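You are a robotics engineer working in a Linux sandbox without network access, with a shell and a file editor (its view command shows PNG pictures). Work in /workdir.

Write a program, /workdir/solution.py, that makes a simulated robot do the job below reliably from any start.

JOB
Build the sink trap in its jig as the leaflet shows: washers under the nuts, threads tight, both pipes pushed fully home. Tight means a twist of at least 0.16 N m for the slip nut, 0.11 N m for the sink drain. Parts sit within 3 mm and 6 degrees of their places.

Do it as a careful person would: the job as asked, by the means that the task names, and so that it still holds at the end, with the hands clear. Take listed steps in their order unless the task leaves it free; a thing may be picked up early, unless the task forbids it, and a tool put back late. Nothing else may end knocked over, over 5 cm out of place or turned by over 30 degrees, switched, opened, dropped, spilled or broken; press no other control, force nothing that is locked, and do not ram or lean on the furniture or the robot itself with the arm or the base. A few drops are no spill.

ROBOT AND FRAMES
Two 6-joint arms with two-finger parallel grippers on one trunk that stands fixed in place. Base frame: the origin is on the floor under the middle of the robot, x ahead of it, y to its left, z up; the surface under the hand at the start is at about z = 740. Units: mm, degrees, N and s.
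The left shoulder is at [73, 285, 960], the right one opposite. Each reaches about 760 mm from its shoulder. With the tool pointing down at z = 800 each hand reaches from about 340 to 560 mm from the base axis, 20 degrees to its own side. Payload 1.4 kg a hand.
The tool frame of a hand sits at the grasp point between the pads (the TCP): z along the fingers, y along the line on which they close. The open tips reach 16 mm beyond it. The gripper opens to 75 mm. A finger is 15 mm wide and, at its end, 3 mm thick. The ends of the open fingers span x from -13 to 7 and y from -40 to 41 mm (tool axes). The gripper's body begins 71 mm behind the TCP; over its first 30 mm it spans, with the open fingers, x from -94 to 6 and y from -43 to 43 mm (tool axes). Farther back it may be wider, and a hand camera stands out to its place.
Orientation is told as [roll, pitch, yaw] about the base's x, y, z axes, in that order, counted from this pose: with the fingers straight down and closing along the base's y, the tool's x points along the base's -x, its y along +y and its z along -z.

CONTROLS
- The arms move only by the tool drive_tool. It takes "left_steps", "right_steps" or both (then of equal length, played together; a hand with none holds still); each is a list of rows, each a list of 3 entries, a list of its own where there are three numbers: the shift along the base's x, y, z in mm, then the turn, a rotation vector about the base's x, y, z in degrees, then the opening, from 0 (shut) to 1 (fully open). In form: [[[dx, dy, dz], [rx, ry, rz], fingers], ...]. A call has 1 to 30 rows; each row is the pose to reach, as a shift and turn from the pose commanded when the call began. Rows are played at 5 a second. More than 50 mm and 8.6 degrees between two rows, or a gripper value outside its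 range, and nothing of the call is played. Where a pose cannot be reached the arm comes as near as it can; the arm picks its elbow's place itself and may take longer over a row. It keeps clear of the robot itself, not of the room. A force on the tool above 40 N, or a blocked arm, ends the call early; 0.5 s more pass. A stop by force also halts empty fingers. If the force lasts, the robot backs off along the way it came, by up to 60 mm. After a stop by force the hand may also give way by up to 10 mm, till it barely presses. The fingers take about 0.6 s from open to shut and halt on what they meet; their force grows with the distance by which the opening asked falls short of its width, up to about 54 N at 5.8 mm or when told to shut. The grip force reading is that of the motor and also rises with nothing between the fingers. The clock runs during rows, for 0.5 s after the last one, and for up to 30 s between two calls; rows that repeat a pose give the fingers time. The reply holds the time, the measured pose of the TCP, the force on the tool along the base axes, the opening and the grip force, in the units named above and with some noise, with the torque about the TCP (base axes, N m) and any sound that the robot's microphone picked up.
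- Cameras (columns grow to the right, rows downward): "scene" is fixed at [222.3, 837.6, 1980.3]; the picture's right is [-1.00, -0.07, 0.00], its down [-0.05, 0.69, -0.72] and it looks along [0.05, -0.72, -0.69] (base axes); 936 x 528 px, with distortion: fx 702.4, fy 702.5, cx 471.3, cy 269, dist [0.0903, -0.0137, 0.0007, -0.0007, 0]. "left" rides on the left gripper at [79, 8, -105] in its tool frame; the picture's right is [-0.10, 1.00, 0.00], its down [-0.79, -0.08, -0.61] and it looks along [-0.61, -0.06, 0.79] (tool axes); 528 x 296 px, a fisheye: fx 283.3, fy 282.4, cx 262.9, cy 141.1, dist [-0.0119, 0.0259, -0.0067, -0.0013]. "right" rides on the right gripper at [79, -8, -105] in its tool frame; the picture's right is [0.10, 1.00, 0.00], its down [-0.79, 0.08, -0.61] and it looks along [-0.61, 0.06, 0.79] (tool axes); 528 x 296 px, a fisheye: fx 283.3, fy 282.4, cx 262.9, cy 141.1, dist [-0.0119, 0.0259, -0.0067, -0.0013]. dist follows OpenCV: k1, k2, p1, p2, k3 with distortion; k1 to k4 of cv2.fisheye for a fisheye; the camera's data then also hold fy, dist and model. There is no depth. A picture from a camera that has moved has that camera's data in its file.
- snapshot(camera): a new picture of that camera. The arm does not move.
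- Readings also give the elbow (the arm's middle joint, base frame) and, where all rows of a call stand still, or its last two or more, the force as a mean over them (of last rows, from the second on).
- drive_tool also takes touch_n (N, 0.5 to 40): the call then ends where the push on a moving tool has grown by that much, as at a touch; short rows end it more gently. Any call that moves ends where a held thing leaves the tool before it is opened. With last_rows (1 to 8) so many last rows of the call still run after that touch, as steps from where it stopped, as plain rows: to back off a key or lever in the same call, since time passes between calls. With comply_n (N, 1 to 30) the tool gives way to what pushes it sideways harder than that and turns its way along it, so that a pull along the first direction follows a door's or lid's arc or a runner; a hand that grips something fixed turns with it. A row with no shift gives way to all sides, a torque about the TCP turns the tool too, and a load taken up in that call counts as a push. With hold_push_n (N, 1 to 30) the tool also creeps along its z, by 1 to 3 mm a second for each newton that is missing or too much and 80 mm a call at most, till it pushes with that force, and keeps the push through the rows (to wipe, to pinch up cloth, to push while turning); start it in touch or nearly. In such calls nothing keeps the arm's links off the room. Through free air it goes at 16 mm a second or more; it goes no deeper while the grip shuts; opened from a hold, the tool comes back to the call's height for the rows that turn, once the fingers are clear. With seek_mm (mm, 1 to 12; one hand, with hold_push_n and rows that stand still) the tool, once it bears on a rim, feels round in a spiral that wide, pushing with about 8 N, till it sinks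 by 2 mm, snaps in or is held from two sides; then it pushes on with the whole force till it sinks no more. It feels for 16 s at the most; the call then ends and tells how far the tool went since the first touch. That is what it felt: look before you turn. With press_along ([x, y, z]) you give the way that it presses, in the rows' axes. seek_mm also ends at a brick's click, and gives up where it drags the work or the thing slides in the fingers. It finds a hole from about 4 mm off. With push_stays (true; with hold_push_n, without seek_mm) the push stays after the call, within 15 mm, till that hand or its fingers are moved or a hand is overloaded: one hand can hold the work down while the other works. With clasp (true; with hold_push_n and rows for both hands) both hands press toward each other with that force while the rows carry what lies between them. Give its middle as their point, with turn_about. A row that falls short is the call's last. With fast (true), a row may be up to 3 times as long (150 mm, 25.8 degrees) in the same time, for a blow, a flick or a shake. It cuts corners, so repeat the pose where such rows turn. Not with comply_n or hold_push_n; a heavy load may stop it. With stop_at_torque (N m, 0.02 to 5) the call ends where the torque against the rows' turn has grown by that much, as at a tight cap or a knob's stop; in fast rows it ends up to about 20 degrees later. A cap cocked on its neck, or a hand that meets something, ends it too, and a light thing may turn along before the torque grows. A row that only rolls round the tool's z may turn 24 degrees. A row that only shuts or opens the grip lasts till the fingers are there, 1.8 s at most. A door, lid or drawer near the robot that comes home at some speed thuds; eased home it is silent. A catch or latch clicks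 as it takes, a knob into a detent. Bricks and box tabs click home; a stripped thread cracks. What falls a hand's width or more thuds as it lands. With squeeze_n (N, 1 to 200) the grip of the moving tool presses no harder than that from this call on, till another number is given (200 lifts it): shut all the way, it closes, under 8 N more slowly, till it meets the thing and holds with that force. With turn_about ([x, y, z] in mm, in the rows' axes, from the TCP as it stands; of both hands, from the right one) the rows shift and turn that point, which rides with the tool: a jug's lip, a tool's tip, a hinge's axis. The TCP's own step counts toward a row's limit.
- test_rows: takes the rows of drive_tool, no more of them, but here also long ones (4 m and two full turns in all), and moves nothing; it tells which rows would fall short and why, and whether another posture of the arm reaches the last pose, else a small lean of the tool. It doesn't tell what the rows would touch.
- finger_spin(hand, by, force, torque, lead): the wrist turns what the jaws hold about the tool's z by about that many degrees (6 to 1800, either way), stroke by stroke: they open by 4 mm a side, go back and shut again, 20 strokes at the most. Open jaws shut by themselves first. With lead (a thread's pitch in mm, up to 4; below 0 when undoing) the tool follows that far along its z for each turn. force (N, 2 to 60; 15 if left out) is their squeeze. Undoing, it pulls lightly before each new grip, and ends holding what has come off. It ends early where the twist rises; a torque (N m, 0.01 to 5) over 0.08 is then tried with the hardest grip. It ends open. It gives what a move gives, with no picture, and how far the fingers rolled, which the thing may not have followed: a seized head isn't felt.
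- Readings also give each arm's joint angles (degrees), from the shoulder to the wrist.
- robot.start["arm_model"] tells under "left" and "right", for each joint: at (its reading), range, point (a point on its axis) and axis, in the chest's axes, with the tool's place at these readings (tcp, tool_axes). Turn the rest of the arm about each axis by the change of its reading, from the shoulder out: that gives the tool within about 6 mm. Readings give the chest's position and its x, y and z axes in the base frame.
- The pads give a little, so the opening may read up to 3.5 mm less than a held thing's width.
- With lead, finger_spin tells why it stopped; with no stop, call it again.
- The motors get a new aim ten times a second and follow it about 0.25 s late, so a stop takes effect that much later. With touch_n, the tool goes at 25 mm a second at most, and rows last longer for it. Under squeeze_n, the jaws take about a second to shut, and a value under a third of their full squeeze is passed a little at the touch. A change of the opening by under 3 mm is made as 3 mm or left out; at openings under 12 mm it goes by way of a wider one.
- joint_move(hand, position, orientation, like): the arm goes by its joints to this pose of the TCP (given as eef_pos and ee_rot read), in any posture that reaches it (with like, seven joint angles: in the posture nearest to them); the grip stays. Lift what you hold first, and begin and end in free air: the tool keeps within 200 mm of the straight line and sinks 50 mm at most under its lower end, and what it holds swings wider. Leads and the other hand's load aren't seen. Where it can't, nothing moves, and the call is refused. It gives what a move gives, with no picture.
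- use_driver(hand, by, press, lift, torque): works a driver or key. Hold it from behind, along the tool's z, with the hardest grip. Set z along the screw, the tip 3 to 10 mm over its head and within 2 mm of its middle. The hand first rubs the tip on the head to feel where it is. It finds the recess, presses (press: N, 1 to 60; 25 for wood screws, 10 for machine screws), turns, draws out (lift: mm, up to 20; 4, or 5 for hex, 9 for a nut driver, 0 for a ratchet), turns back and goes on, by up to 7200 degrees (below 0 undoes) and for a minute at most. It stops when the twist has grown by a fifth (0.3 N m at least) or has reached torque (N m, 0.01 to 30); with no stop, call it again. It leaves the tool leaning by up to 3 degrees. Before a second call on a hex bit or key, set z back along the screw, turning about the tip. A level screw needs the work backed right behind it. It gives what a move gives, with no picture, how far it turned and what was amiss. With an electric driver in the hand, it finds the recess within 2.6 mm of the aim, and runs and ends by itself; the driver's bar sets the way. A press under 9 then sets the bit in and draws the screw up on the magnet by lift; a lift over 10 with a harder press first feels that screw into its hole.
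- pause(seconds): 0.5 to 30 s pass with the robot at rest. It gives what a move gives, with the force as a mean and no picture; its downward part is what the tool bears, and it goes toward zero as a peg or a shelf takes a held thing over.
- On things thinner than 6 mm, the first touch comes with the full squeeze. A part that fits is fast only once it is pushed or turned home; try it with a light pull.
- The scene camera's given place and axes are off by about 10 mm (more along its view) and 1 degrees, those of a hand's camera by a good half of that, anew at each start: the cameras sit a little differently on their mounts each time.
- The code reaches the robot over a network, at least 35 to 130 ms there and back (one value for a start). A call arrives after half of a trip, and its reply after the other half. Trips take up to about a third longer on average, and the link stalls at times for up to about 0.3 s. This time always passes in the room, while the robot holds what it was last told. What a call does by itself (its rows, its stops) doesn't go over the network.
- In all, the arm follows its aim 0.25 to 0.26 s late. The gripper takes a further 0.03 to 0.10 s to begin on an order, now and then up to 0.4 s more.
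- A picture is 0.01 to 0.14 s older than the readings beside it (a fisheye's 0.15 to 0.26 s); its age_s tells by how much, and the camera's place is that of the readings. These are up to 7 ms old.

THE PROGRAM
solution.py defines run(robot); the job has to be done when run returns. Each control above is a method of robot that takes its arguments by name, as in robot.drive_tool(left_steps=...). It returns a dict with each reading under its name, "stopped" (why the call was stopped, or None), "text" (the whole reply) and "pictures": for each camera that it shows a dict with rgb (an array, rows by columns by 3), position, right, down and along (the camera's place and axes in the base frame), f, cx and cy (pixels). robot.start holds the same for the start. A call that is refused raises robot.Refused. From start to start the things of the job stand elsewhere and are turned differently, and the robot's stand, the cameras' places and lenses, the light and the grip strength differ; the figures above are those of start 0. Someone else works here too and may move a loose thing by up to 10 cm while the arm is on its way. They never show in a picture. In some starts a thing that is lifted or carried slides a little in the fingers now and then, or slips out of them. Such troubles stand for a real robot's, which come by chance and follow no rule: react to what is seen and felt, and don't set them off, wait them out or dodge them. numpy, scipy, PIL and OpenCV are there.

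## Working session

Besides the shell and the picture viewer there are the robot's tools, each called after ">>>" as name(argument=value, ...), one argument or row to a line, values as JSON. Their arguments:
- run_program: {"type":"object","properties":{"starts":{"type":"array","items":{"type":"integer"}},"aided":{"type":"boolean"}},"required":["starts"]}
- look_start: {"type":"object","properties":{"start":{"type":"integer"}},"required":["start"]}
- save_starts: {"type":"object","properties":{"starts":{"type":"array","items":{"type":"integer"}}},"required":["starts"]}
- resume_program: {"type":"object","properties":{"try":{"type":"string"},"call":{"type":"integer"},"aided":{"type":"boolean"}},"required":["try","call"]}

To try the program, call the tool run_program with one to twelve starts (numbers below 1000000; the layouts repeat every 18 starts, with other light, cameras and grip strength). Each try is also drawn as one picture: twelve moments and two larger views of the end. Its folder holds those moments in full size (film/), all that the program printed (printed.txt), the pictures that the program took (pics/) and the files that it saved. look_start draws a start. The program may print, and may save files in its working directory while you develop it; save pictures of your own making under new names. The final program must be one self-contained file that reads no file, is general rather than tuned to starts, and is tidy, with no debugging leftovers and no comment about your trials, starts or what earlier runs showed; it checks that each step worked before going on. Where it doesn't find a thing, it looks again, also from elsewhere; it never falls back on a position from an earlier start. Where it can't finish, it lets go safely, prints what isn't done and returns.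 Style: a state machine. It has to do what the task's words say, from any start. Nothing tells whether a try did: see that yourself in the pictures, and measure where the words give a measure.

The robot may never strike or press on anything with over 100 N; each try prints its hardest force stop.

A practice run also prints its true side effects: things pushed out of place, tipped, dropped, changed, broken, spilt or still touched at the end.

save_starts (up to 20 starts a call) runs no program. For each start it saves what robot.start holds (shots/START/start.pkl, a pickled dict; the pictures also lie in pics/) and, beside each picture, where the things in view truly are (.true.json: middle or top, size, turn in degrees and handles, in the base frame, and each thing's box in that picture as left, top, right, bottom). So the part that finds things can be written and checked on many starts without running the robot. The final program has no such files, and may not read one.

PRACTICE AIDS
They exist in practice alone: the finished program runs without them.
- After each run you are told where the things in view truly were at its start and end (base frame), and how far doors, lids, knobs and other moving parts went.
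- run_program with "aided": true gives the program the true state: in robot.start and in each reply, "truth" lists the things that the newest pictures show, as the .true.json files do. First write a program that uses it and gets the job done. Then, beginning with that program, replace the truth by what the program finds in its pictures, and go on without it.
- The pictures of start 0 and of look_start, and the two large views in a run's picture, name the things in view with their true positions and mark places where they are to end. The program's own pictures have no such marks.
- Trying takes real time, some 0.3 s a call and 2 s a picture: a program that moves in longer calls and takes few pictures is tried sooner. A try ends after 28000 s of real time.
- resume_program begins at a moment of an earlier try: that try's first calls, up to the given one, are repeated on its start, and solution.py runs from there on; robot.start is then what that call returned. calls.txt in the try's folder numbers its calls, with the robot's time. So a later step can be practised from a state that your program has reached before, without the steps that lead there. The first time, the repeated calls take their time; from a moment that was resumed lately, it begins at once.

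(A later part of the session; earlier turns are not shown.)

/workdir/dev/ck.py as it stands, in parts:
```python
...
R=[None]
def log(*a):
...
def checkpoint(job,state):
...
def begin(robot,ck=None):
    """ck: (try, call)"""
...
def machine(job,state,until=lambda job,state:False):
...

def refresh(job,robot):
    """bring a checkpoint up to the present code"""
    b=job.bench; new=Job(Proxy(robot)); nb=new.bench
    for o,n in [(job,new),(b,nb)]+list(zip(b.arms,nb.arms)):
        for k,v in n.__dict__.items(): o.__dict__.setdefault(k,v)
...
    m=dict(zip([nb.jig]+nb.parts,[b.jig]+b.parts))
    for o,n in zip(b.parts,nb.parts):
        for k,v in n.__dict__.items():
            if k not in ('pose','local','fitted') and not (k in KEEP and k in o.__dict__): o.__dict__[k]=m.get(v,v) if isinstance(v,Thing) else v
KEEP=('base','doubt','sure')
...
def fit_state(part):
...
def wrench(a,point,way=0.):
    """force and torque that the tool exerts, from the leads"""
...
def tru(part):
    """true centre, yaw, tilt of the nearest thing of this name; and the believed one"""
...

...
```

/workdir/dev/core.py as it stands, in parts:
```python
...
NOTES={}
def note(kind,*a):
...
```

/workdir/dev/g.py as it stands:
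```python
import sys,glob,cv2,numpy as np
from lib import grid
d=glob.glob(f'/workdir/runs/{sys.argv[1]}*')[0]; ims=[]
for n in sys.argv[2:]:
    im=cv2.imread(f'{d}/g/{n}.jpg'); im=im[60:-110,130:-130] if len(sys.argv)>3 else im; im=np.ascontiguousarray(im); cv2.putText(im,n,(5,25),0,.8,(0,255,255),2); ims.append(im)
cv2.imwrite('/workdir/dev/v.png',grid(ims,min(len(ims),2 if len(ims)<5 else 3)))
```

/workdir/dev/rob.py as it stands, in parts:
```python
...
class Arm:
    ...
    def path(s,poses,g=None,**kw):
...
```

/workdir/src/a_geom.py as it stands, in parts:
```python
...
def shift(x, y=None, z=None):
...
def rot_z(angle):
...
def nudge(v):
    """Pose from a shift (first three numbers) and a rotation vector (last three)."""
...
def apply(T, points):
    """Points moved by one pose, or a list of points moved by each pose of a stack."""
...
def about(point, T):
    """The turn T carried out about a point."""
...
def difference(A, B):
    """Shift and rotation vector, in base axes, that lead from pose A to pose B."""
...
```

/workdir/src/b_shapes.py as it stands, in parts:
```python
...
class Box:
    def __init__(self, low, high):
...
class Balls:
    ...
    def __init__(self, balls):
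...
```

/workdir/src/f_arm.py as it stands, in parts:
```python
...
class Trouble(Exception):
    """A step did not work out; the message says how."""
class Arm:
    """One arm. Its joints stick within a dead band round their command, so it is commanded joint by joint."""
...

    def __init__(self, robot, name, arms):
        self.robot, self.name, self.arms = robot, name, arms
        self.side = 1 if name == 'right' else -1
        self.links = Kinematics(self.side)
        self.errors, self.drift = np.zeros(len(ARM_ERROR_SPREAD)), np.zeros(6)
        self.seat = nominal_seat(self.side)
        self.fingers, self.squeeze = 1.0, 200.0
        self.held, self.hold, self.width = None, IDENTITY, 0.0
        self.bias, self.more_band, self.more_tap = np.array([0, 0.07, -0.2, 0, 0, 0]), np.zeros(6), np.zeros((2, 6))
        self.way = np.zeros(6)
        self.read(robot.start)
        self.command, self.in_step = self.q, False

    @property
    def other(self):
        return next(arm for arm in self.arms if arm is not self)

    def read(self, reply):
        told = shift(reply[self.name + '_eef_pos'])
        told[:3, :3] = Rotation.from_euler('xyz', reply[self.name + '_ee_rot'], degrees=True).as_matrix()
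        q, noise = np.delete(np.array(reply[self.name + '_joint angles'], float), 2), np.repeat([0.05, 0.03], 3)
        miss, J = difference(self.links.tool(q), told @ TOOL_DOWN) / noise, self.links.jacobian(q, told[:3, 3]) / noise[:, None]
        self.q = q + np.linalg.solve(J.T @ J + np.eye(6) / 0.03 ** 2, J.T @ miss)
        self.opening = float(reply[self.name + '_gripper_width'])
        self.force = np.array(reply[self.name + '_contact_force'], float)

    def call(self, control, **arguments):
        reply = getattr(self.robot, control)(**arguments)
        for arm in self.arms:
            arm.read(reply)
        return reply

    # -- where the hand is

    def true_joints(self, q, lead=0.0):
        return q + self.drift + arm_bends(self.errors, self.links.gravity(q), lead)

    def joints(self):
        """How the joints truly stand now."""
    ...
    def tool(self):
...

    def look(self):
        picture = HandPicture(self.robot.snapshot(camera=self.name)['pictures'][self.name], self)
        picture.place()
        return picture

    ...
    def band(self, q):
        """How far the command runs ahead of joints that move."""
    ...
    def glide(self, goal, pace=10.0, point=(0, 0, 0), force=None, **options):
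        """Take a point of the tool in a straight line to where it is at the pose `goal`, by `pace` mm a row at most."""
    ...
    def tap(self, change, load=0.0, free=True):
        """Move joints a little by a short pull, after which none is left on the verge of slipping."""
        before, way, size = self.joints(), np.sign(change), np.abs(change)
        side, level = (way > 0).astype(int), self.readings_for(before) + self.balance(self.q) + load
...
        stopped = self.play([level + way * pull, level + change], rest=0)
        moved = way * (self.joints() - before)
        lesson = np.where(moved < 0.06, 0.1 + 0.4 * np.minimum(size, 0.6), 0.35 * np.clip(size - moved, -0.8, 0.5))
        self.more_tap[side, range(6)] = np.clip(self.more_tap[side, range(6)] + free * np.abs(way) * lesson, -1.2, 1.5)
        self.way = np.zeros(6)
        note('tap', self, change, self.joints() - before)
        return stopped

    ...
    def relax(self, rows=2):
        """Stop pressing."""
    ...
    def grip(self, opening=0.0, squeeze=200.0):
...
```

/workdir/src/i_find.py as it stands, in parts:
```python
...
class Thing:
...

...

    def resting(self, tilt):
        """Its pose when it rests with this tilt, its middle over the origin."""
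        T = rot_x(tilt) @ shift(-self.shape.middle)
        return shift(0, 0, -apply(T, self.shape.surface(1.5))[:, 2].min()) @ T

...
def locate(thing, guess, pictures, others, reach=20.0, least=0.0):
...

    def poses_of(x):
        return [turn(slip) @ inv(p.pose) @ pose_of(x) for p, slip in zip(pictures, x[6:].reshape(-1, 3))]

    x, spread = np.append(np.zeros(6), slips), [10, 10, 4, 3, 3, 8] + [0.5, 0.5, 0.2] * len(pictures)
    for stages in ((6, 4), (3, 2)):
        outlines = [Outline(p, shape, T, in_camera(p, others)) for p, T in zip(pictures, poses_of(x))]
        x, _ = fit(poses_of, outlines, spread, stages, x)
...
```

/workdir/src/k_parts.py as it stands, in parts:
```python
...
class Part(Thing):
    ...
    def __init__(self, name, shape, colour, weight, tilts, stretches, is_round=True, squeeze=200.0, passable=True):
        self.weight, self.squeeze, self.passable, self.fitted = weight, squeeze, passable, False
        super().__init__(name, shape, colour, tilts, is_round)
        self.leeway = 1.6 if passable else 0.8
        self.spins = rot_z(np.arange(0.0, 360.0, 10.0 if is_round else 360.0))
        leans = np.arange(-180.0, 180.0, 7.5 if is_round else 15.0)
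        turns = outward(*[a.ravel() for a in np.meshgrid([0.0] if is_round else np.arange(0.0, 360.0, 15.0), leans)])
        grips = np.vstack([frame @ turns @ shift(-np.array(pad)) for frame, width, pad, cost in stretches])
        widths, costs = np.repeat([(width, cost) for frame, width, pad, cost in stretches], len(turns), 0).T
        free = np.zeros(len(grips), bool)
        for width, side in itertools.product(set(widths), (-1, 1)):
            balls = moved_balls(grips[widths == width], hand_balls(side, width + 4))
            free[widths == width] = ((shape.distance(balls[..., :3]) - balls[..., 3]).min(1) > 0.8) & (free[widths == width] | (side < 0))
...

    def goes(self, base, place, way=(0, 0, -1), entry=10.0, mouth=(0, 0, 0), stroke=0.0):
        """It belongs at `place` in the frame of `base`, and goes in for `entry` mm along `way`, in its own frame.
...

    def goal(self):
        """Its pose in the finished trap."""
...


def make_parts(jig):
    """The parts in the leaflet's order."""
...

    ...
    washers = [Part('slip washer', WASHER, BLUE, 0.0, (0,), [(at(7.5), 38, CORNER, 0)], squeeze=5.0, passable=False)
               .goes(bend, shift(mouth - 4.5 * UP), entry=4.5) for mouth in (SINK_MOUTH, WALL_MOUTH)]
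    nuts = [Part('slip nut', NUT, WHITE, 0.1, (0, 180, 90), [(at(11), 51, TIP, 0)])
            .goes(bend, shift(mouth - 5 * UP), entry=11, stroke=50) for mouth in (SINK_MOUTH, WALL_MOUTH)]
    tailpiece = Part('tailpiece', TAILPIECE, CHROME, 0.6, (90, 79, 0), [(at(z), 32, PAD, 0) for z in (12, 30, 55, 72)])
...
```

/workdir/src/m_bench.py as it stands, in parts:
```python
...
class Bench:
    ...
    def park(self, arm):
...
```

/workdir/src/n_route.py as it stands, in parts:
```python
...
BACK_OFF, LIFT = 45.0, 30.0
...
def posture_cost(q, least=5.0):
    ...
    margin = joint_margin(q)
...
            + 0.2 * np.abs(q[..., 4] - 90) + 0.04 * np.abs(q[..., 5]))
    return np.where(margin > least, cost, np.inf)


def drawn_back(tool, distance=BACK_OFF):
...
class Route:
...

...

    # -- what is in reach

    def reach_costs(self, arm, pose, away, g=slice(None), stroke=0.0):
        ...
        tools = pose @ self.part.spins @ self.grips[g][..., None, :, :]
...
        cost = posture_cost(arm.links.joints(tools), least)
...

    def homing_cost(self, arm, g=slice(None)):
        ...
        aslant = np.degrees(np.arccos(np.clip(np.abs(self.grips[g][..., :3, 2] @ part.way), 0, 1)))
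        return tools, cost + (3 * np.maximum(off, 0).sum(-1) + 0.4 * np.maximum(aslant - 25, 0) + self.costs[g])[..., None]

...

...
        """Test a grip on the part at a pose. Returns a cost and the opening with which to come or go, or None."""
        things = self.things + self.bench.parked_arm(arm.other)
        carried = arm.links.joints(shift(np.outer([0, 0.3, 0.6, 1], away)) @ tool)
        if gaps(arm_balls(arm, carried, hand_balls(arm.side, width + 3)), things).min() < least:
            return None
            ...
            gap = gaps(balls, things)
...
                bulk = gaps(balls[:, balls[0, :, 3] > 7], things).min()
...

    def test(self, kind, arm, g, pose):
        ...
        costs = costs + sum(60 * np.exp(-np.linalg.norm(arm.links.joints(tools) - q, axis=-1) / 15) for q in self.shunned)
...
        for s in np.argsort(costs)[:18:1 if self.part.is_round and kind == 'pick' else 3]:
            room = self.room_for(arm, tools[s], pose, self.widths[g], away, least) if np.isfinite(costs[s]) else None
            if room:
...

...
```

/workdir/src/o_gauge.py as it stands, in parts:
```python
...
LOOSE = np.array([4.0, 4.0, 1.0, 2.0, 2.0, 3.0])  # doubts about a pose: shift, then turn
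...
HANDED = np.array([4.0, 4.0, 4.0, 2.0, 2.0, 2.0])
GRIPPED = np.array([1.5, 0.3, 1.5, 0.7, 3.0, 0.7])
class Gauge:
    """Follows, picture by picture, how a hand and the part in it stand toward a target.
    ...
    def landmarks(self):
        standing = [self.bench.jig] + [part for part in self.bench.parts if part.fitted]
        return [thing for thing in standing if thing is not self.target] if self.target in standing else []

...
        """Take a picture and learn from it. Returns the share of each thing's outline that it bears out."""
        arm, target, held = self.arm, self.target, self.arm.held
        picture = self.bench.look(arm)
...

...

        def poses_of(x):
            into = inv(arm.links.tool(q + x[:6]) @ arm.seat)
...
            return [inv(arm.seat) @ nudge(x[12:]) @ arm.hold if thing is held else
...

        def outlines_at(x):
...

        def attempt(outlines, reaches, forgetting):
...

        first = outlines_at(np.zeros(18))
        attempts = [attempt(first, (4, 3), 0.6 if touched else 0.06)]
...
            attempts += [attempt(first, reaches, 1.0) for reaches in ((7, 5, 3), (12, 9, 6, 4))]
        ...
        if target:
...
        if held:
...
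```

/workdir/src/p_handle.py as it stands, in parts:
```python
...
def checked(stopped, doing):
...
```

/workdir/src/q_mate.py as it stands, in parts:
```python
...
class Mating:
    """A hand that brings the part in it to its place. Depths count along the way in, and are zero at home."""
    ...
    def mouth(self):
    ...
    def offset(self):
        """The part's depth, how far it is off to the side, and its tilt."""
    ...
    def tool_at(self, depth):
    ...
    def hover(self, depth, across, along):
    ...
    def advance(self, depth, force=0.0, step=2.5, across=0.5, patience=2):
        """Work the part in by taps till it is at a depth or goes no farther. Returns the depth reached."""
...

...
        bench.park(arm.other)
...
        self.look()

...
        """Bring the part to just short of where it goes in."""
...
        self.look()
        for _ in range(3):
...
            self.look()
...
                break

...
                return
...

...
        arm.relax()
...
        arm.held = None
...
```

```bash
cd /workdir; python - <<'E'
p='src/k_parts.py'; s=open(p).read()
s=s.replace('''        super().__init__(name, shape, colour, tilts, is_round)
        self.weight, self.squeeze, self.passable, self.fitted = weight, squeeze, passable, False
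''','''        self.weight, self.squeeze, self.passable, self.fitted = weight, squeeze, passable, False
        super().__init__(name, shape, colour, tilts, is_round)
''')
s=s.replace('''    def goal(self):''','''    @property
    def pose(self):
        """A fitted part goes along with its base."""
        return self.base.pose @ self.local if self.fitted else self.local

    @pose.setter
    def pose(self, T):
        self.local = inv(self.base.pose) @ T if self.fitted else T

    def mark(self, fitted, pose):
        self.fitted = fitted
        self.pose = pose

    def rides_on(self, thing):
        return self is thing or (self.fitted and self.base.rides_on(thing))

    def goal(self):''')
s=s.replace(".goes(bend, shift(mouth - 3 * UP), entry=3)",".goes(bend, shift(mouth - 4.5 * UP), entry=4.5)")
s=s.replace("shift(mouth - 4 * UP), entry=11, stroke=50)","shift(mouth - 5 * UP), entry=11, stroke=50)")
open(p,'w').write(s)
p='src/i_find.py'; s=open(p).read()
s=s.replace('''    def resting(self, tilt):''','''    def rides_on(self, thing):
        return self is thing

    def resting(self, tilt):''')
open(p,'w').write(s)
p='src/b_shapes.py'; s=open(p).read()
open(p,'w').write(s)
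p='src/f_arm.py'; s=open(p).read()
s=s.replace("JERK = np.array([0.1, 0.15, 0.25, 0.12, 0.1, 0.1])","JERK = np.array([0.12, 0.18, 0.28, 0.18, 0.1, 0.1])")
s=s.replace("pull = 1.4 * self.band(self.q) + 0.45 + self.more_tap[side, range(6)] + size + 0.5 * (1 - np.exp(-size / 0.7))",
"pull = 1.4 * self.band(self.q) + self.PULL + self.more_tap[side, range(6)] + size + 0.4 * (1 - np.exp(-size / 0.7))")
s=s.replace('''0.18, 0.1, 0.1])
''','''0.18, 0.1, 0.1])
    PULL = np.array([0.35, 0.4, 0.3, 0.3, 0.28, 0.32])
''')
s=s.replace("0.15 + 0.5 * np.minimum(size, 0.6), 0.6 * np.clip(size - moved, -0.8, 0.5))","0.1 + 0.4 * np.minimum(size, 0.6), 0.35 * np.clip(size - moved, -0.8, 0.5))")
open(p,'w').write(s)
p='src/n_route.py'; s=open(p).read()
s=s.replace('''    cost = (2 * np.maximum(15 - margin, 0) + 0.4 * np.maximum(55 - q[..., 2], 0)
''','''    cost = (2 * np.maximum(15 - margin, 0) + 0.6 * np.maximum(80 - q[..., 2], 0) + 1.2 * np.maximum(62 - q[..., 2], 0)
''')
s=s.replace('''    def room_for(self, arm, tool, pose, width, away):
        """Test a grip on the part at a pose. Returns a cost and the opening with which to come or go, or None."""''','''    def room_for(self, arm, tool, pose, width, away, least):
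        """Test a grip on the part at a pose. Returns a cost and the opening with which to come or go, or None."""''')
s=s.replace("things).min() < 0.7:","things).min() < least:").replace("if gap.min() > 0.7 and gap[-1] > 8:","if gap.min() > least and gap[-1] > 8:")
s=s.replace("        results = []\n        for s in np.argsort","        results, least = [], -2.5 if self.is_held(arm, g) else 0.7\n        for s in np.argsort")
s=s.replace("self.widths[g], away) if np.isfinite","self.widths[g], away, least) if np.isfinite")
s=s.replace("least = 2.0 if self.holder is arm and g == len(self.grips) - 1 else 5.0","least = 2.0 if self.is_held(arm, g) else 5.0")
s=s.replace('''    # -- what is in reach
''','''    def is_held(self, arm, g):
        """Whether this is the grip that the arm has now, which is judged more mildly."""
        return self.holder is arm and g == len(self.grips) - 1

    # -- what is in reach
''')
s=s.replace("0.5 * np.maximum(aslant - 20, 0)","0.4 * np.maximum(aslant - 25, 0)")
s=s.replace(".goes(bend","XX")
open(p,'w').write(s)
p='src/o_gauge.py'; s=open(p).read()
s=s.replace('''SEATED = np.array([0.5, 0.5, 0.5, 0.5, 0.5, 1.0])''','''SEATED = np.array([0.6, 0.6, 0.5, 1.0, 1.0, 0.7])''')
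s=s.replace('''        standing = [self.bench.jig] + [part for part in self.bench.parts if part.fitted]
        return [thing for thing in standing if thing is not self.target] if self.target in standing else []

    def look(self):
        """Take a picture and learn from it. Returns the share of each thing's outline that it bears out."""
''','''        standing = [self.bench.jig] + [part for part in self.bench.parts if part.fitted]
        return [thing for thing in standing if thing is not self.target] if self.target in standing else []

    def look(self, touched=False):
        """Take a picture and learn from it. Returns the share of each thing's outline that it bears out."""
''')
s=s.replace('''        def poses_of(x):
            into = inv(arm.links.tool(q + x[:6]) @ arm.seat)
            return [inv(arm.seat) @ nudge(x[12:]) @ arm.hold if thing is held else
                    into @ about(thing.middle, nudge(x[6:12])) @ thing.pose if thing is target else
                    into @ thing.pose for thing in watched]
''','''        pivot = target.pose[:3, 3] if self.landmarks() else target.middle if target else np.zeros(3)
        standing = {thing: thing.pose for thing in watched}

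        def poses_of(x):
            into = inv(arm.links.tool(q + x[:6]) @ arm.seat)
            moved = into @ about(pivot, nudge(x[6:12]))
            return [inv(arm.seat) @ nudge(x[12:]) @ arm.hold if thing is held else
                    (moved if thing.rides_on(target) else into) @ standing[thing] for thing in watched]
''')
s=s.replace("attempt(first, (4, 3), 0.06)]","attempt(first, (4, 3), 0.6 if touched else 0.06)]")
s=s.replace("target.pose = about(target.middle, nudge(x[6:12])) @ target.pose","target.pose = about(pivot, nudge(x[6:12])) @ target.pose")
s=s.replace("        if any(support < 0.88 * self.support.get(thing, 1.0) for thing, support in attempts[0][0].items()):","        if any(attempts[0][0][thing] < 0.88 * self.support.get(thing, 1.0) for thing in (target, held) if thing):")
open(p,'w').write(s)
p='src/q_mate.py'; s=open(p).read()
s=s.replace('''    def look(self):
        support = self.gauge.look()''','''    def look(self, touched=False):
        support = self.gauge.look(touched)''')
s=s.replace('''    def line_up(self, across=0.5):
        """Bring the part to just short of where it goes in."""
        bench, arm, part = self.bench, self.arm, self.part
        bench.park(arm.other)
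        bench.go(arm, arm.links.joints(self.tool_at(-part.run)))
        self.look()
        self.hover(-part.entry - 7, 1.2, 2.5)
        self.look()
        for _ in range(3):
            self.hover(-part.entry - 2.5, across, 1.5)
            self.look()
            if self.offset()[1] < 1.3 * across:
                break
''','''    def bring(self):
        bench, arm = self.bench, self.arm
        bench.park(arm.other)
        bench.go(arm, arm.links.joints(self.tool_at(-self.part.run)))
        self.look()

    def line_up(self, across):
        """Bring the part to just short of where it goes in."""
        self.hover(-self.part.entry - 7, 1.2, 2.5)
        self.look()
        for _ in range(3):
            self.hover(-self.part.entry - 3, across, 1.8)
            self.look()
            if self.offset()[1] < 1.4 * across:
                break

    def enter(self, across, depth, least):
        """Get the part into its opening and toward a depth; it is in once it is `least` mm past its entry."""
        for _ in range(4):
            self.line_up(across)
            self.advance(depth, across=across, patience=3)
            self.look(True)
            if self.offset()[0] < least - self.part.entry:
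                self.advance(depth, across=across, patience=3)
                self.look(True)
            if self.offset()[0] > least - self.part.entry:
                return
        raise Trouble('the %s does not go in' % self.part.name)

    def release(self):
        """Let go and see where the part has come to rest. Returns how far it is from its place."""
        arm, part = self.arm, self.part
        arm.relax()
        part.mark(True, self.pose())
        arm.grip(self.move.opening)
        arm.held = None
        gauge = Gauge(self.bench, arm, part, DROPPED)
        for distance in (15.0, BACK_OFF - 15.0):
            checked(arm.glide(drawn_back(arm.tool(), distance)), 'leaving the ' + part.name)
            support = gauge.look()[part]
        note('released', self, support)
''')
open(p,'w').write(s)
p='src/o_gauge.py'; s=open(p).read()
s=s.replace("HANDED =","DROPPED = np.array([1.5, 1.5, 2.5, 4.0, 4.0, 1.5])\nHANDED =")
open(p,'w').write(s)
p='dev/ck.py'; s=open(p).read()
s=s.replace("""    m=dict(zip([nb.jig]""","""    for o in b.parts:
        if 'pose' in o.__dict__: o.local=o.__dict__.pop('pose'); o.was=o.fitted; o.fitted=False
    for o in b.parts:
        if o.__dict__.pop('was',False): o.mark(True,o.local)
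    m=dict(zip([nb.jig]""").replace("if k not in ('pose','fitted')","if k not in ('pose','local','fitted')")
s+='''
NOTES.update(released=lambda m,s:log('  released',s,fit_state(m.part),tru(m.part)))
'''
open(p,'w').write(s)
E
cat > solution.py <<'E'
import sys; sys.path.insert(0,'/workdir/dev')
from ck import *
def place(job):
    b=job.bench; a=job.move.arm; part=job.part
    m=Mating(b,part,job.move); m.bring()
    if part.shape is BEND:
        m.line_up(1.0)
        for d in (-30,-5): a.glide(m.tool_at(d)); note('mate',m,'glide')
        m.advance(3,0,across=1); m.advance(3,6,across=1); m.look(True); m.release(); return job.choose
    if part.shape is WASHER: m.enter(.5,1,2.2); m.release(); return job.choose
    m.line_up(.5); log(tru(part),tru(b.parts[0]))
    m.advance(15,0,patience=3); m.look(True); log(tru(part))
    m.advance(15,5,patience=3); m.look(True); log(tru(part),tru(b.parts[1]))
    a.relax(); job.m=m; checkpoint(job,'place')
Job.place=place
def run(robot):
    job,state=begin(robot)
    machine(job,state)
E
```

```text
(no output)
```

>>> run_program(
  starts=[2,3,4,6,7,10],
  aided=true,
)

```text
start 2: the program ran to its end; ended at 369 s after 174 calls; force stops 0; side effects: none; picture: runs/038_start2/film.png
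truly, at the start (base frame, mm): trap bend middle [585.0, 273.0, 760.0], turned -93.0 degrees; slip washer middle [383.0, -86.0, 767.0], turned -103.0 degrees; slip washer middle [367.0, -154.0, 767.0], turned -103.0 degrees; wall flange middle [596.0, 476.0, 748.0], turned -172.0 degrees; tailpiece gasket middle [351.0, -222.0, 767.0], turned -103.0 degrees; drain strainer middle [622.0, 54.0, 757.0], turned 138.0 degrees; slip nut middle [485.0, 388.0, 750.0], turned -85.0 degrees; slip nut middle [417.0, 575.0, 750.0], turned -92.0 degrees; chrome tailpiece middle [421.0, -256.0, 770.0], turned 168.0 degrees; wall arm middle [493.0, -395.0, 756.0], turned -5.0 degrees; sink drain middle [724.0, 393.0, 759.0], turned 127.0 degrees; peg board middle [400.0, -167.0, 757.0], turned -103.0 degrees
truly, at the end (base frame, mm): trap bend middle [510.0, 75.0, 817.0], turned -90.0 degrees; slip washer middle [383.0, -86.0, 767.0], turned -103.0 degrees; slip washer middle [367.0, -154.0, 767.0], turned -103.0 degrees; wall flange middle [596.0, 476.0, 748.0], turned -172.0 degrees; tailpiece gasket middle [351.0, -222.0, 767.0], turned -103.0 degrees; drain strainer middle [622.0, 54.0, 757.0], turned 138.0 degrees; slip nut middle [485.0, 388.0, 750.0], turned -85.0 degrees; slip nut middle [417.0, 575.0, 750.0], turned -92.0 degrees; chrome tailpiece middle [421.0, -256.0, 770.0], turned 168.0 degrees; wall arm middle [493.0, -395.0, 756.0], turned -5.0 degrees; sink drain middle [724.0, 393.0, 759.0], turned 127.0 degrees; peg board middle [400.0, -167.0, 757.0], turned -103.0 degrees; trap leaflet middle [807.0, -9.0, 873.0], turned -92.0 degrees

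start 3: the program ran to its end; ended at 433 s after 190 calls; force stops 0; side effects: none; picture: runs/038_start3/film.png
truly, at the start (base frame, mm): trap bend middle [462.0, 214.0, 760.0], turned -86.0 degrees; slip washer middle [400.0, -109.0, 767.0], turned -110.0 degrees; slip washer middle [375.0, -175.0, 767.0], turned -110.0 degrees; wall flange middle [515.0, 473.0, 748.0], turned 51.0 degrees; tailpiece gasket middle [351.0, -241.0, 767.0], turned -110.0 degrees; drain strainer middle [650.0, -163.0, 757.0], turned -48.0 degrees; slip nut middle [326.0, 272.0, 750.0], turned 149.0 degrees; slip nut middle [370.0, 443.0, 750.0], turned 153.0 degrees; chrome tailpiece middle [613.0, -283.0, 756.0], turned 68.0 degrees; wall arm middle [467.0, -449.0, 756.0], turned -23.0 degrees; sink drain middle [591.0, 356.0, 759.0], turned -114.0 degrees; peg board middle [407.0, -192.0, 757.0], turned -110.0 degrees
truly, at the end (base frame, mm): trap bend middle [510.0, 25.0, 817.0], turned -90.0 degrees; slip washer middle [400.0, -109.0, 767.0], turned -110.0 degrees; slip washer middle [375.0, -175.0, 767.0], turned -110.0 degrees; wall flange middle [515.0, 473.0, 748.0], turned 51.0 degrees; tailpiece gasket middle [351.0, -241.0, 767.0], turned -110.0 degrees; drain strainer middle [650.0, -163.0, 757.0], turned -48.0 degrees; slip nut middle [326.0, 272.0, 750.0], turned 149.0 degrees; slip nut middle [370.0, 443.0, 750.0], turned 153.0 degrees; chrome tailpiece middle [613.0, -283.0, 756.0], turned 68.0 degrees; wall arm middle [467.0, -449.0, 756.0], turned -23.0 degrees; sink drain middle [591.0, 356.0, 759.0], turned -114.0 degrees; peg board middle [407.0, -192.0, 757.0], turned -110.0 degrees; trap leaflet middle [768.0, 150.0, 873.0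], turned -90.0 degrees

start 4: the program ran to its end; ended at 371 s after 170 calls; force stops 0; side effects: none; picture: runs/038_start4/film.png
truly, at the start (base frame, mm): trap bend middle [439.0, 243.0, 760.0], turned -82.0 degrees; slip washer middle [448.0, -98.0, 767.0], turned -98.0 degrees; slip washer middle [438.0, -167.0, 767.0], turned -98.0 degrees; wall flange middle [410.0, 603.0, 748.0], turned 153.0 degrees; tailpiece gasket middle [428.0, -236.0, 767.0], turned -98.0 degrees; drain strainer middle [606.0, -209.0, 757.0], turned 178.0 degrees; slip nut middle [515.0, 454.0, 750.0], turned -87.0 degrees; slip nut middle [533.0, 554.0, 750.0], turned 168.0 degrees; chrome tailpiece middle [640.0, 131.0, 756.0], turned 165.0 degrees; wall arm middle [462.0, -400.0, 756.0], turned 20.0 degrees; sink drain middle [606.0, 433.0, 759.0], turned -42.0 degrees; peg board middle [472.0, -177.0, 757.0], turned -98.0 degrees
truly, at the end (base frame, mm): trap bend middle [510.0, 75.0, 817.0], turned -90.0 degrees; slip washer middle [448.0, -98.0, 767.0], turned -98.0 degrees; slip washer middle [438.0, -167.0, 767.0], turned -98.0 degrees; wall flange middle [410.0, 603.0, 748.0], turned 153.0 degrees; tailpiece gasket middle [428.0, -236.0, 767.0], turned -98.0 degrees; drain strainer middle [606.0, -209.0, 757.0], turned 178.0 degrees; slip nut middle [515.0, 454.0, 750.0], turned -87.0 degrees; slip nut middle [533.0, 554.0, 750.0], turned 168.0 degrees; chrome tailpiece middle [640.0, 131.0, 756.0], turned 165.0 degrees; wall arm middle [462.0, -400.0, 756.0], turned 20.0 degrees; sink drain middle [606.0, 433.0, 759.0], turned -42.0 degrees; peg board middle [472.0, -177.0, 757.0], turned -98.0 degrees; trap leaflet middle [838.0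, 180.0, 873.0], turned -97.0 degrees

start 6: the program ran to its end; ended at 395 s after 182 calls; force stops 0; side effects: none; picture: runs/038_start6/film.png
truly, at the start (base frame, mm): trap bend middle [535.0, 215.0, 760.0], turned -101.0 degrees; slip washer middle [456.0, -204.0, 767.0], turned -84.0 degrees; slip washer middle [463.0, -273.0, 767.0], turned -84.0 degrees; wall flange middle [687.0, 375.0, 748.0], turned 91.0 degrees; tailpiece gasket middle [470.0, -343.0, 767.0], turned -84.0 degrees; drain strainer middle [428.0, -112.0, 757.0], turned -35.0 degrees; slip nut middle [403.0, 147.0, 750.0], turned 138.0 degrees; slip nut middle [692.0, 245.0, 750.0], turned -176.0 degrees; chrome tailpiece middle [647.0, -283.0, 756.0], turned 30.0 degrees; wall arm middle [608.0, -491.0, 756.0], turned -21.0 degrees; sink drain middle [536.0, 346.0, 759.0], turned -26.0 degrees; peg board middle [498.0, -275.0, 757.0], turned -84.0 degrees
truly, at the end (base frame, mm): trap bend middle [510.0, -25.0, 817.0], turned -91.0 degrees; slip washer middle [456.0, -204.0, 767.0], turned -84.0 degrees; slip washer middle [463.0, -273.0, 767.0], turned -84.0 degrees; wall flange middle [687.0, 375.0, 748.0], turned 91.0 degrees; tailpiece gasket middle [470.0, -343.0, 767.0], turned -84.0 degrees; drain strainer middle [428.0, -112.0, 757.0], turned -35.0 degrees; slip nut middle [403.0, 147.0, 750.0], turned 138.0 degrees; slip nut middle [692.0, 245.0, 750.0], turned -176.0 degrees; chrome tailpiece middle [647.0, -283.0, 756.0], turned 30.0 degrees; wall arm middle [608.0, -491.0, 756.0], turned -21.0 degrees; sink drain middle [536.0, 346.0, 759.0], turned -26.0 degrees; peg board middle [498.0, -275.0, 757.0], turned -84.0 degrees; trap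 leaflet middle [836.0, -33.0, 873.0], turned -81.0 degrees

start 7: the program ran to its end; ended at 396 s after 184 calls; force stops 0; side effects: none; picture: runs/038_start7/film.png
truly, at the start (base frame, mm): trap bend middle [442.0, 244.0, 760.0], turned -107.0 degrees; slip washer middle [464.0, -101.0, 767.0], turned -91.0 degrees; slip washer middle [463.0, -171.0, 767.0], turned -91.0 degrees; wall flange middle [434.0, 539.0, 748.0], turned 73.0 degrees; tailpiece gasket middle [462.0, -241.0, 767.0], turned -91.0 degrees; drain strainer middle [585.0, -36.0, 762.0], turned 41.0 degrees; slip nut middle [418.0, 102.0, 750.0], turned 33.0 degrees; slip nut middle [612.0, 270.0, 750.0], turned 45.0 degrees; chrome tailpiece middle [658.0, -102.0, 756.0], turned 16.0 degrees; wall arm middle [552.0, -378.0, 756.0], turned -7.0 degrees; sink drain middle [703.0, 486.0, 759.0], turned 118.0 degrees; peg board middle [498.0, -177.0, 757.0], turned -91.0 degrees
truly, at the end (base frame, mm): trap bend middle [510.0, 75.0, 817.0], turned -90.0 degrees; slip washer middle [464.0, -101.0, 767.0], turned -91.0 degrees; slip washer middle [463.0, -171.0, 767.0], turned -91.0 degrees; wall flange middle [434.0, 539.0, 748.0], turned 73.0 degrees; tailpiece gasket middle [462.0, -241.0, 767.0], turned -91.0 degrees; drain strainer middle [585.0, -36.0, 762.0], turned 41.0 degrees; slip nut middle [418.0, 102.0, 750.0], turned 33.0 degrees; slip nut middle [612.0, 270.0, 750.0], turned 45.0 degrees; chrome tailpiece middle [658.0, -102.0, 756.0], turned 16.0 degrees; wall arm middle [552.0, -378.0, 756.0], turned -7.0 degrees; sink drain middle [703.0, 486.0, 759.0], turned 118.0 degrees; peg board middle [498.0, -177.0, 757.0], turned -91.0 degrees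; trap leaflet middle [825.0, 26.0, 873.0], turned -88.0 degrees

start 10: the program ran to its end; ended at 396 s after 182 calls; force stops 0; side effects: none; picture: runs/038_start10/film.png
truly, at the start (base frame, mm): trap bend middle [386.0, -90.0, 760.0], turned -87.0 degrees; slip washer middle [482.0, -412.0, 767.0], turned -88.0 degrees; slip washer middle [485.0, -482.0, 767.0], turned -88.0 degrees; wall flange middle [413.0, 211.0, 748.0], turned -86.0 degrees; tailpiece gasket middle [489.0, -552.0, 767.0], turned -88.0 degrees; drain strainer middle [396.0, -471.0, 757.0], turned 126.0 degrees; slip nut middle [513.0, 128.0, 750.0], turned -29.0 degrees; slip nut middle [588.0, 303.0, 750.0], turned 65.0 degrees; chrome tailpiece middle [655.0, -520.0, 756.0], turned 147.0 degrees; wall arm middle [464.0, -682.0, 756.0], turned -17.0 degrees; sink drain middle [673.0, -35.0, 759.0], turned -33.0 degrees; peg board middle [521.0, -485.0, 757.0], turned -88.0 degrees
truly, at the end (base frame, mm): trap bend middle [510.0, -225.0, 817.0], turned -90.0 degrees; slip washer middle [482.0, -412.0, 767.0], turned -88.0 degrees; slip washer middle [485.0, -482.0, 767.0], turned -88.0 degrees; wall flange middle [413.0, 211.0, 748.0], turned -86.0 degrees; tailpiece gasket middle [489.0, -552.0, 767.0], turned -88.0 degrees; drain strainer middle [396.0, -471.0, 757.0], turned 126.0 degrees; slip nut middle [513.0, 128.0, 750.0], turned -29.0 degrees; slip nut middle [588.0, 303.0, 750.0], turned 65.0 degrees; chrome tailpiece middle [655.0, -520.0, 756.0], turned 147.0 degrees; wall arm middle [464.0, -682.0, 756.0], turned -17.0 degrees; sink drain middle [673.0, -35.0, 759.0], turned -33.0 degrees; peg board middle [521.0, -485.0, 757.0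], turned -88.0 degrees; trap leaflet middle [801.0, -318.0, 873.0], turned -95.0 degrees
```

```bash
cd /workdir/runs; n=$(ls -d 0* | tail -1 | cut -c1-3); for d in ${n}_*; do echo == $d; grep -v "#\|STATE\|advance\|look\|spotted\|reached\|closed\|glide" $d/log.txt | cut -c1-150; grep STATE $d/log.txt | tail -1; done
```

```text
== 038_start10
112 PLAN trap bend pick l z116 t12 j3=80 o22 | pass>r z97 | place r z97 t30 j3=93 o22
126 PLAN trap bend pass>r z97 | place r z97 t30 j3=93 o22
146 PLAN trap bend place r z97 t31 j3=95 o22
182   released 0.82 [ 1.4 -1.5  0.3 -1.2 -1.4  0.2] bend 510 -225 817 y-90 t2
182 PLAN slip washer None
182 TROUBLE no way was found to handle the slip washer
182 STATE plan slip washer t=396 cpu=43
== 038_start2
108 PLAN trap bend pick l z79 t27 j3=82 o22 | pass>r z97 | place r z97 t45 j3=87 o22
125 PLAN trap bend pass>r z97 | place r z97 t45 j3=87 o22
144 PLAN trap bend place r z96 t44 j3=87 o22
174   released 0.9 [ 1.8 -0.8 -0.9  0.  -1.2 -0.6] bend 510 75 817 y-90 t1
174 PLAN slip washer None
174 TROUBLE no way was found to handle the slip washer
174 STATE plan slip washer t=369 cpu=43
== 038_start3
116 PLAN trap bend pick l z80 t2 j3=84 o22 | pass>r z97 | place r z97 t30 j3=75 o22
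133 PLAN trap bend pass>r z97 | place r z97 t30 j3=75 o22
154 PLAN trap bend place r z97 t30 j3=76 o22
190   released 0.82 [ 2.1 -1.6  0.3 -1.3 -1.1 -0.2] bend 510 25 817 y-90 t2
190 PLAN slip washer None
190 TROUBLE no way was found to handle the slip washer
190 STATE plan slip washer t=433 cpu=43
== 038_start4
106 PLAN trap bend pick l z80 t3 j3=87 o22 | pass>r z97 | place r z97 t45 j3=88 o22
121 PLAN trap bend pass>r z97 | place r z97 t45 j3=88 o22
144 PLAN trap bend place r z99 t46 j3=90 o22
170   released 0.88 [ 0.7 -0.6 -0.5 -0.4 -0.6 -0.5] bend 510 75 817 y-90 t1
170 PLAN slip washer None
170 TROUBLE no way was found to handle the slip washer
170 STATE plan slip washer t=371 cpu=41
== 038_start6
112 PLAN trap bend pick l z117 t11 j3=91 o22 | pass>r z97 | place r z97 t30 j3=83 o22
126 PLAN trap bend pass>r z97 | place r z97 t30 j3=83 o22
155 PLAN trap bend place r z99 t31 j3=85 o22
182   released 0.92 [ 1.3 -0.4 -0.2 -0.1 -0.9 -0.6] bend 510 -25 817 y-91 t1
182 PLAN slip washer None
182 TROUBLE no way was found to handle the slip washer
182 STATE plan slip washer t=394 cpu=43
== 038_start7
119 PLAN trap bend pick l z79 t2 j3=89 o22 | pass>r z97 | place r z97 t45 j3=91 o22
133 PLAN trap bend pass>r z97 | place r z97 t45 j3=91 o22
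157 PLAN trap bend place r z98 t45 j3=93 o22
184   released 0.78 [ 2.6 -1.5  0.3 -0.4 -0.5 -0.5] bend 510 75 817 y-90 t0
184 PLAN slip washer None
184 TROUBLE no way was found to handle the slip washer
184 STATE plan slip washer t=396 cpu=44
```

```bash
cd /workdir; sed -i 's/shift(mouth - 4.5 \* UP), entry=4.5)/shift(mouth - 3 * UP), entry=3)/' src/k_parts.py; sed -i 's/m.enter(.5,1,2.2)/m.enter(.5,2.5,2.2)/; s/job,state=begin(robot)$/job,state=begin(robot,auto(robot,"038"))/' solution.py
cat >> dev/ck.py <<'E'
def auto(robot,run):
    """the checkpoint of that run whose time is the robot's"""
    t=robot.start.get('time',0); best=None
    for d in glob.glob('/workdir/runs/%s*'%run):
        if not os.path.exists(d+'/calls.txt') or os.path.abspath(d)==os.getcwd(): continue
        for l in open(d+'/calls.txt'):
            w=l.split()
            if len(w)>2 and w[0].isdigit() and abs(float(w[1])-t)<.3 and glob.glob('%s/ck_%s_*'%(d,w[0])): best=(os.path.basename(d),int(w[0]))
    return best
E
tail -2 runs/038_start3/calls.txt; ls runs/038_start3/ck_190*; head -3 runs/033_start3/calls.txt
```

```text
189 432.7 s drive_tool
190 432.8 s snapshot
runs/038_start3/ck_190_choose.pkl
runs/038_start3/ck_190_plan.pkl
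1 1.1 s joint_move
2 2.2 s joint_move
3 5.3 s drive_tool
```

>>> resume_program(
  try="038_start3",
  call=190,
  aided=true,
)

```text
start 3: the program ran to its end; ended at 636 s after 167 calls; force stops 0; side effects: tr nut1 is still touched; picture: runs/039_start3/film.png
truly, at the start (base frame, mm): trap bend middle [462.0, 214.0, 760.0], turned -86.0 degrees; slip washer middle [400.0, -109.0, 767.0], turned -110.0 degrees; slip washer middle [375.0, -175.0, 767.0], turned -110.0 degrees; wall flange middle [515.0, 473.0, 748.0], turned 51.0 degrees; tailpiece gasket middle [351.0, -241.0, 767.0], turned -110.0 degrees; drain strainer middle [650.0, -163.0, 757.0], turned -48.0 degrees; slip nut middle [326.0, 272.0, 750.0], turned 149.0 degrees; slip nut middle [370.0, 443.0, 750.0], turned 153.0 degrees; chrome tailpiece middle [613.0, -283.0, 756.0], turned 68.0 degrees; wall arm middle [467.0, -449.0, 756.0], turned -23.0 degrees; sink drain middle [591.0, 356.0, 759.0], turned -114.0 degrees; peg board middle [407.0, -192.0, 757.0], turned -110.0 degrees
truly, at the end (base frame, mm): trap bend middle [511.0, 25.0, 817.0], turned -90.0 degrees; slip washer middle [512.0, -13.0, 864.0], turned -88.0 degrees; slip washer middle [511.0, 69.0, 883.0], turned -55.0 degrees; wall flange middle [515.0, 473.0, 748.0], turned 51.0 degrees; tailpiece gasket middle [351.0, -241.0, 767.0], turned -110.0 degrees; drain strainer middle [650.0, -163.0, 757.0], turned -48.0 degrees; slip nut middle [326.0, 272.0, 750.0], turned 149.0 degrees; slip nut middle [513.0, 68.0, 886.0], turned 110.0 degrees; chrome tailpiece middle [613.0, -283.0, 756.0], turned 68.0 degrees; wall arm middle [467.0, -449.0, 756.0], turned -23.0 degrees; sink drain middle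 [591.0, 356.0, 759.0], turned -114.0 degrees; trap leaflet middle [768.0, 150.0, 873.0], turned -90.0 degrees; peg board middle [406.0, -192.0, 757.0], turned -110.0 degrees
```

```bash
cd /workdir/runs; d=$(ls -d 0* | tail -1); echo $d; grep -v "#\|STATE\|spotted\|closed\|glide" $d/log.txt | cut -c1-150; grep STATE $d/log.txt | tail -1; cat $d/printed.txt | tail
```

```text
039_start3
190 PLAN slip washer pick l z15 t37 j3=79 o22 | place l z15 t36 j3=90 o22
205   reached 1.45 [-0.3  0.2  0.8  2.3  0.2  0.4]
208 PLAN slip washer place l z15 t38 j3=92 o22
211    look depth -15.3 side 3.5 tilt 0.2 F [ 4. -2. -1.] w 37.1
217    look depth -9.4 side 0.5 tilt 0.6 F [-0.  0.  0.] w 37.1
226    look depth -7.6 side 1.9 tilt 0.6 F [-1.  0. -0.] w 37.1
234    look depth -4.9 side 1.6 tilt 1.2 F [ 1.  0. -0.] w 37.1
243    look depth -5.2 side 0.8 tilt 1.0 F [ 1. -1.  0.] w 37.1
244    advance 0 depth -3.3 side 0.6 tilt 1.0 F [-0.  1. -0.] w 37.1
245    advance 0 depth -1.1 side 1.2 tilt 1.3 F [-1.  0. -0.] w 37.1
246    advance 0 depth 0.8 side 0.1 tilt 1.6 F [-2. -0.  0.] w 37.1
247    advance 0 depth 1.2 side 0.1 tilt 1.6 F [ 0. -0.  0.] w 37.1
248    advance 0 depth 1.1 side 0.4 tilt 1.6 F [ 3. -1.  1.] w 37.1
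249    advance 0 depth 1.4 side 2.4 tilt 1.6 F [ 0. -1. -1.] w 37.1
250    advance 0 depth 1.2 side 0.4 tilt 1.6 F [ 1. -2.  0.] w 37.1
251    look depth 0.5 side 1.2 tilt 3.0 F [ 1. -2.  0.] w 37.1
257   released 0.67 [ 1.3  0.9 -1.6 -0.2  2.3 -0. ] washer 512 68 881 y-68 t3
257 PLAN slip washer pick l z15 t37 j3=93 o22 | place l z15 t37 j3=80 o22
272   reached 0.94 [-0.2  0.3 -0.   1.   1.3 -0.4]
275 PLAN slip washer place l z15 t38 j3=82 o22
278    look depth -16.2 side 4.6 tilt 0.8 F [-4.  2.  0.] w 37.1
281    look depth -9.5 side 0.7 tilt 0.6 F [-3.  1. -1.] w 37.1
286    look depth -5.4 side 0.6 tilt 1.2 F [-0. -0.  0.] w 37.1
287    advance 0 depth -4.9 side 1.3 tilt 1.3 F [ 2. -1. -0.] w 37.1
288    advance 0 depth -3.3 side 0.5 tilt 1.6 F [-2.  2. -0.] w 37.1
289    advance 0 depth -2.4 side 0.9 tilt 1.5 F [-0.  0. -0.] w 37.1
290    advance 0 depth -1.5 side 2.1 tilt 1.5 F [ 0. -1. -0.] w 37.1
291    advance 0 depth 0.6 side 0.8 tilt 1.5 F [-1.  2. -1.] w 37.1
292    advance 0 depth 1.5 side 0.6 tilt 1.5 F [-1.  0.  0.] w 37.1
293    advance 0 depth 1.4 side 1.0 tilt 1.5 F [-1.  0.  1.] w 37.1
294    advance 0 depth 1.1 side 1.7 tilt 1.5 F [ 3. -2.  1.] w 37.1
295    advance 0 depth 1.4 side 3.1 tilt 1.5 F [ 1. -1.  1.] w 37.1
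296    look depth 1.2 side 0.2 tilt 1.3 F [ 1. -1.  1.] w 37.1
302   released 0.87 [ 0.8  0.7 -1.6 -0.3 -0.3  0. ] washer 512 -14 864 y-89 t2
302 PLAN slip nut pick l z16 t29 j3=140 o22 | place l z16 t29 j3=79 o22
316   reached 0.51 [ 0.3 -0.   0.2 -0.6  0.8 -0. ]
319 PLAN slip nut place l z16 t30 j3=81 o22
322    look depth -23.6 side 4.2 tilt 0.3 F [-4.  3. -2.] w 50.3
327    look depth -16.5 side 0.8 tilt 0.2 F [ 2. -1.  0.] w 50.3
333    look depth -13.9 side 1.1 tilt 1.0 F [-1.  0. -1.] w 50.3
342    look depth -14.0 side 1.0 tilt 1.1 F [-3.  0. -2.] w 50.3
344    look depth -14.1 side 0.2 tilt 0.6 F [-0.  0.  1.] w 50.3
344 nut 513 68 900 y110 t3 bend 510 25 817 y-90 t2
345    advance 0 depth -10.6 side 0.7 tilt 0.8 F [-1. -1. -1.] w 50.3
346    advance 0 depth -6.5 side 1.7 tilt 0.7 F [-2.  0. -1.] w 50.3
347    advance 0 depth -0.1 side 1.1 tilt 1.7 F [0. 0. 0.] w 50.3
348    advance 0 depth 0.5 side 0.2 tilt 1.4 F [-3.  1.  2.] w 50.3
349    advance 0 depth 0.4 side 0.2 tilt 1.4 F [-1.  0.  2.] w 50.3
350    advance 0 depth 0.3 side 1.2 tilt 1.5 F [ 0. -1.  1.] w 50.3
351    advance 0 depth 0.6 side 0.4 tilt 1.5 F [-5.  2. -1.] w 50.3
352    look depth -0.1 side 0.3 tilt 0.5 F [-5.  2. -1.] w 50.3
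352 nut 513 67 886 y110 t3
353    advance 5 depth -0.4 side 1.1 tilt 0.7 F [-3.  1.  6.] w 50.3
354    advance 5 depth -0.6 side 1.3 tilt 0.7 F [-3.  1.  4.] w 50.3
355    advance 5 depth -0.7 side 1.0 tilt 0.8 F [0. 0. 6.] w 50.3
356    look depth -0.1 side 0.3 tilt 0.6 F [0. 0. 6.] w 50.3
356 nut 513 68 886 y110 t3 washer 511 69 883 y-55 t15
319 STATE place slip nut t=595 cpu=7
```

```bash
cd /workdir/dev; python g.py 039 217 257 344 356
```

```text
(no output)
```

View /workdir/dev/v.png

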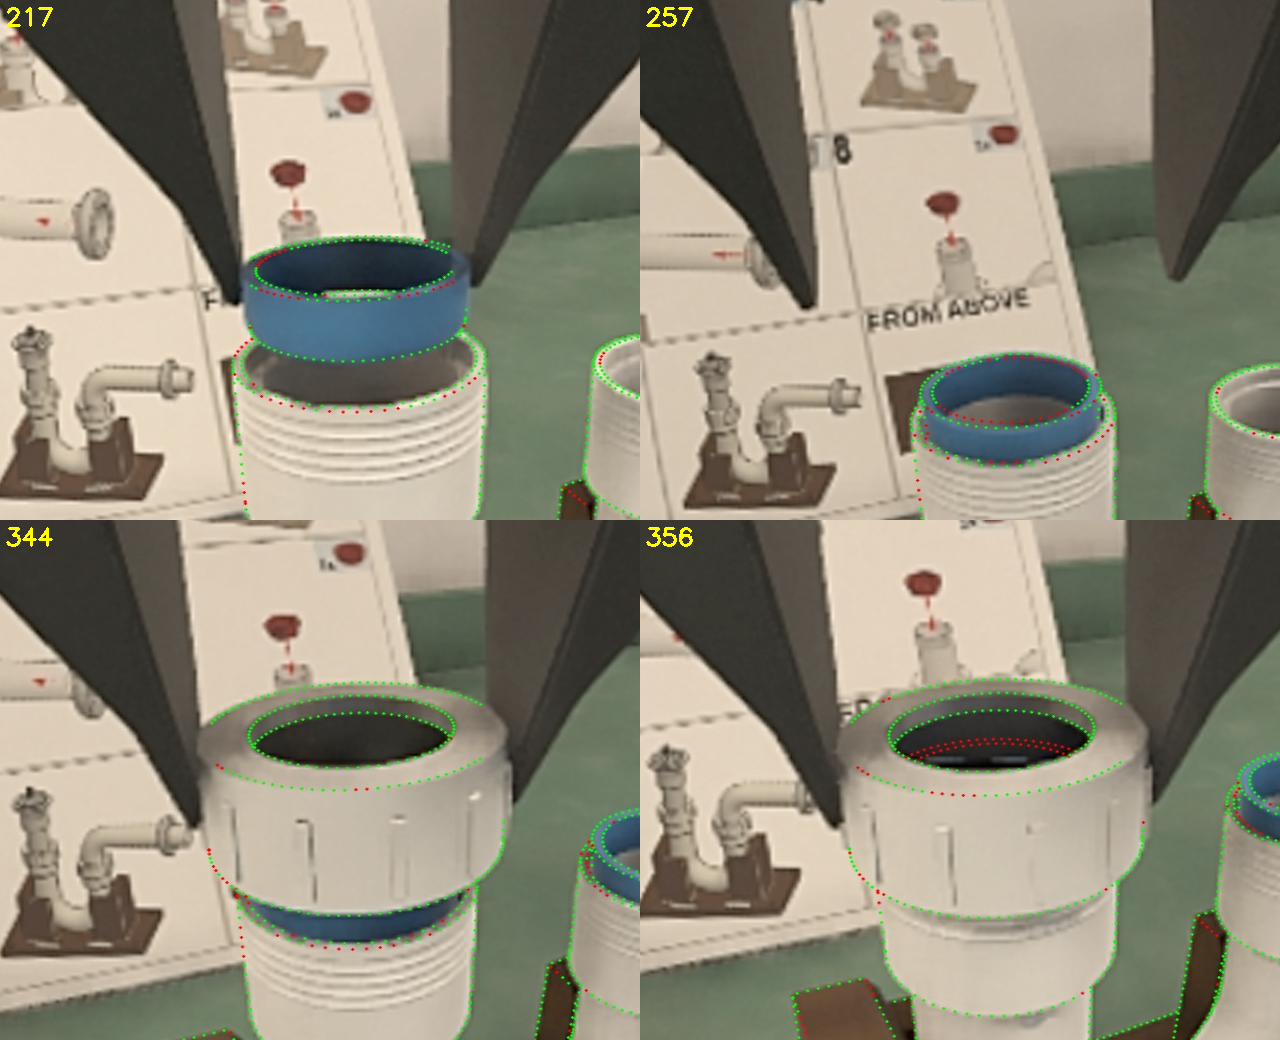

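```bash
cd /workdir; cat > solution.py <<'E'
import sys; sys.path.insert(0,'/workdir/dev')
from ck import *
def run(robot):
    job,state=begin(robot,('039_start3',356)); m=job.m; a=m.arm; b=job.bench; part=m.part; m.gauge.support={}
    P=apply(a.hold,(0,0,10))
    def spin(angle,F):
        T=a.tool(); m.like=m.like@rot_z(angle)
        a.glide(m.tool_at(m.offset()[0]),pace=10,point=P,force=F*m.way() if F else None)
        return difference(T,a.tool())[5]
    for k in range(16):
        d0=m.offset()[0]
        a.grip(64); m.like=m.like@rot_z(0); t=spin(50 if k else 25,0); e=m.offset(); m.hover(d0,1.5,1.5)
        a.grip(0,6); w=a.opening
        t=spin(-50,3); W=wrench(a,m.mouth(),a.way); tq=R[0].last[a.name+'_torque']; F=a.force; a.relax(); m.gauge.look(True)
        log(k,'back',np.round(e,1),'w',w,'turned',t,np.round(m.offset(),1),'W',W[[0,1,2,5]],'tq',tq[2],'F',F[2],tru(part),tru(b.parts[1]))
        job.m=m; checkpoint(job,'place')
NOTES.pop('mate')
E
```

```text
(no output)
```

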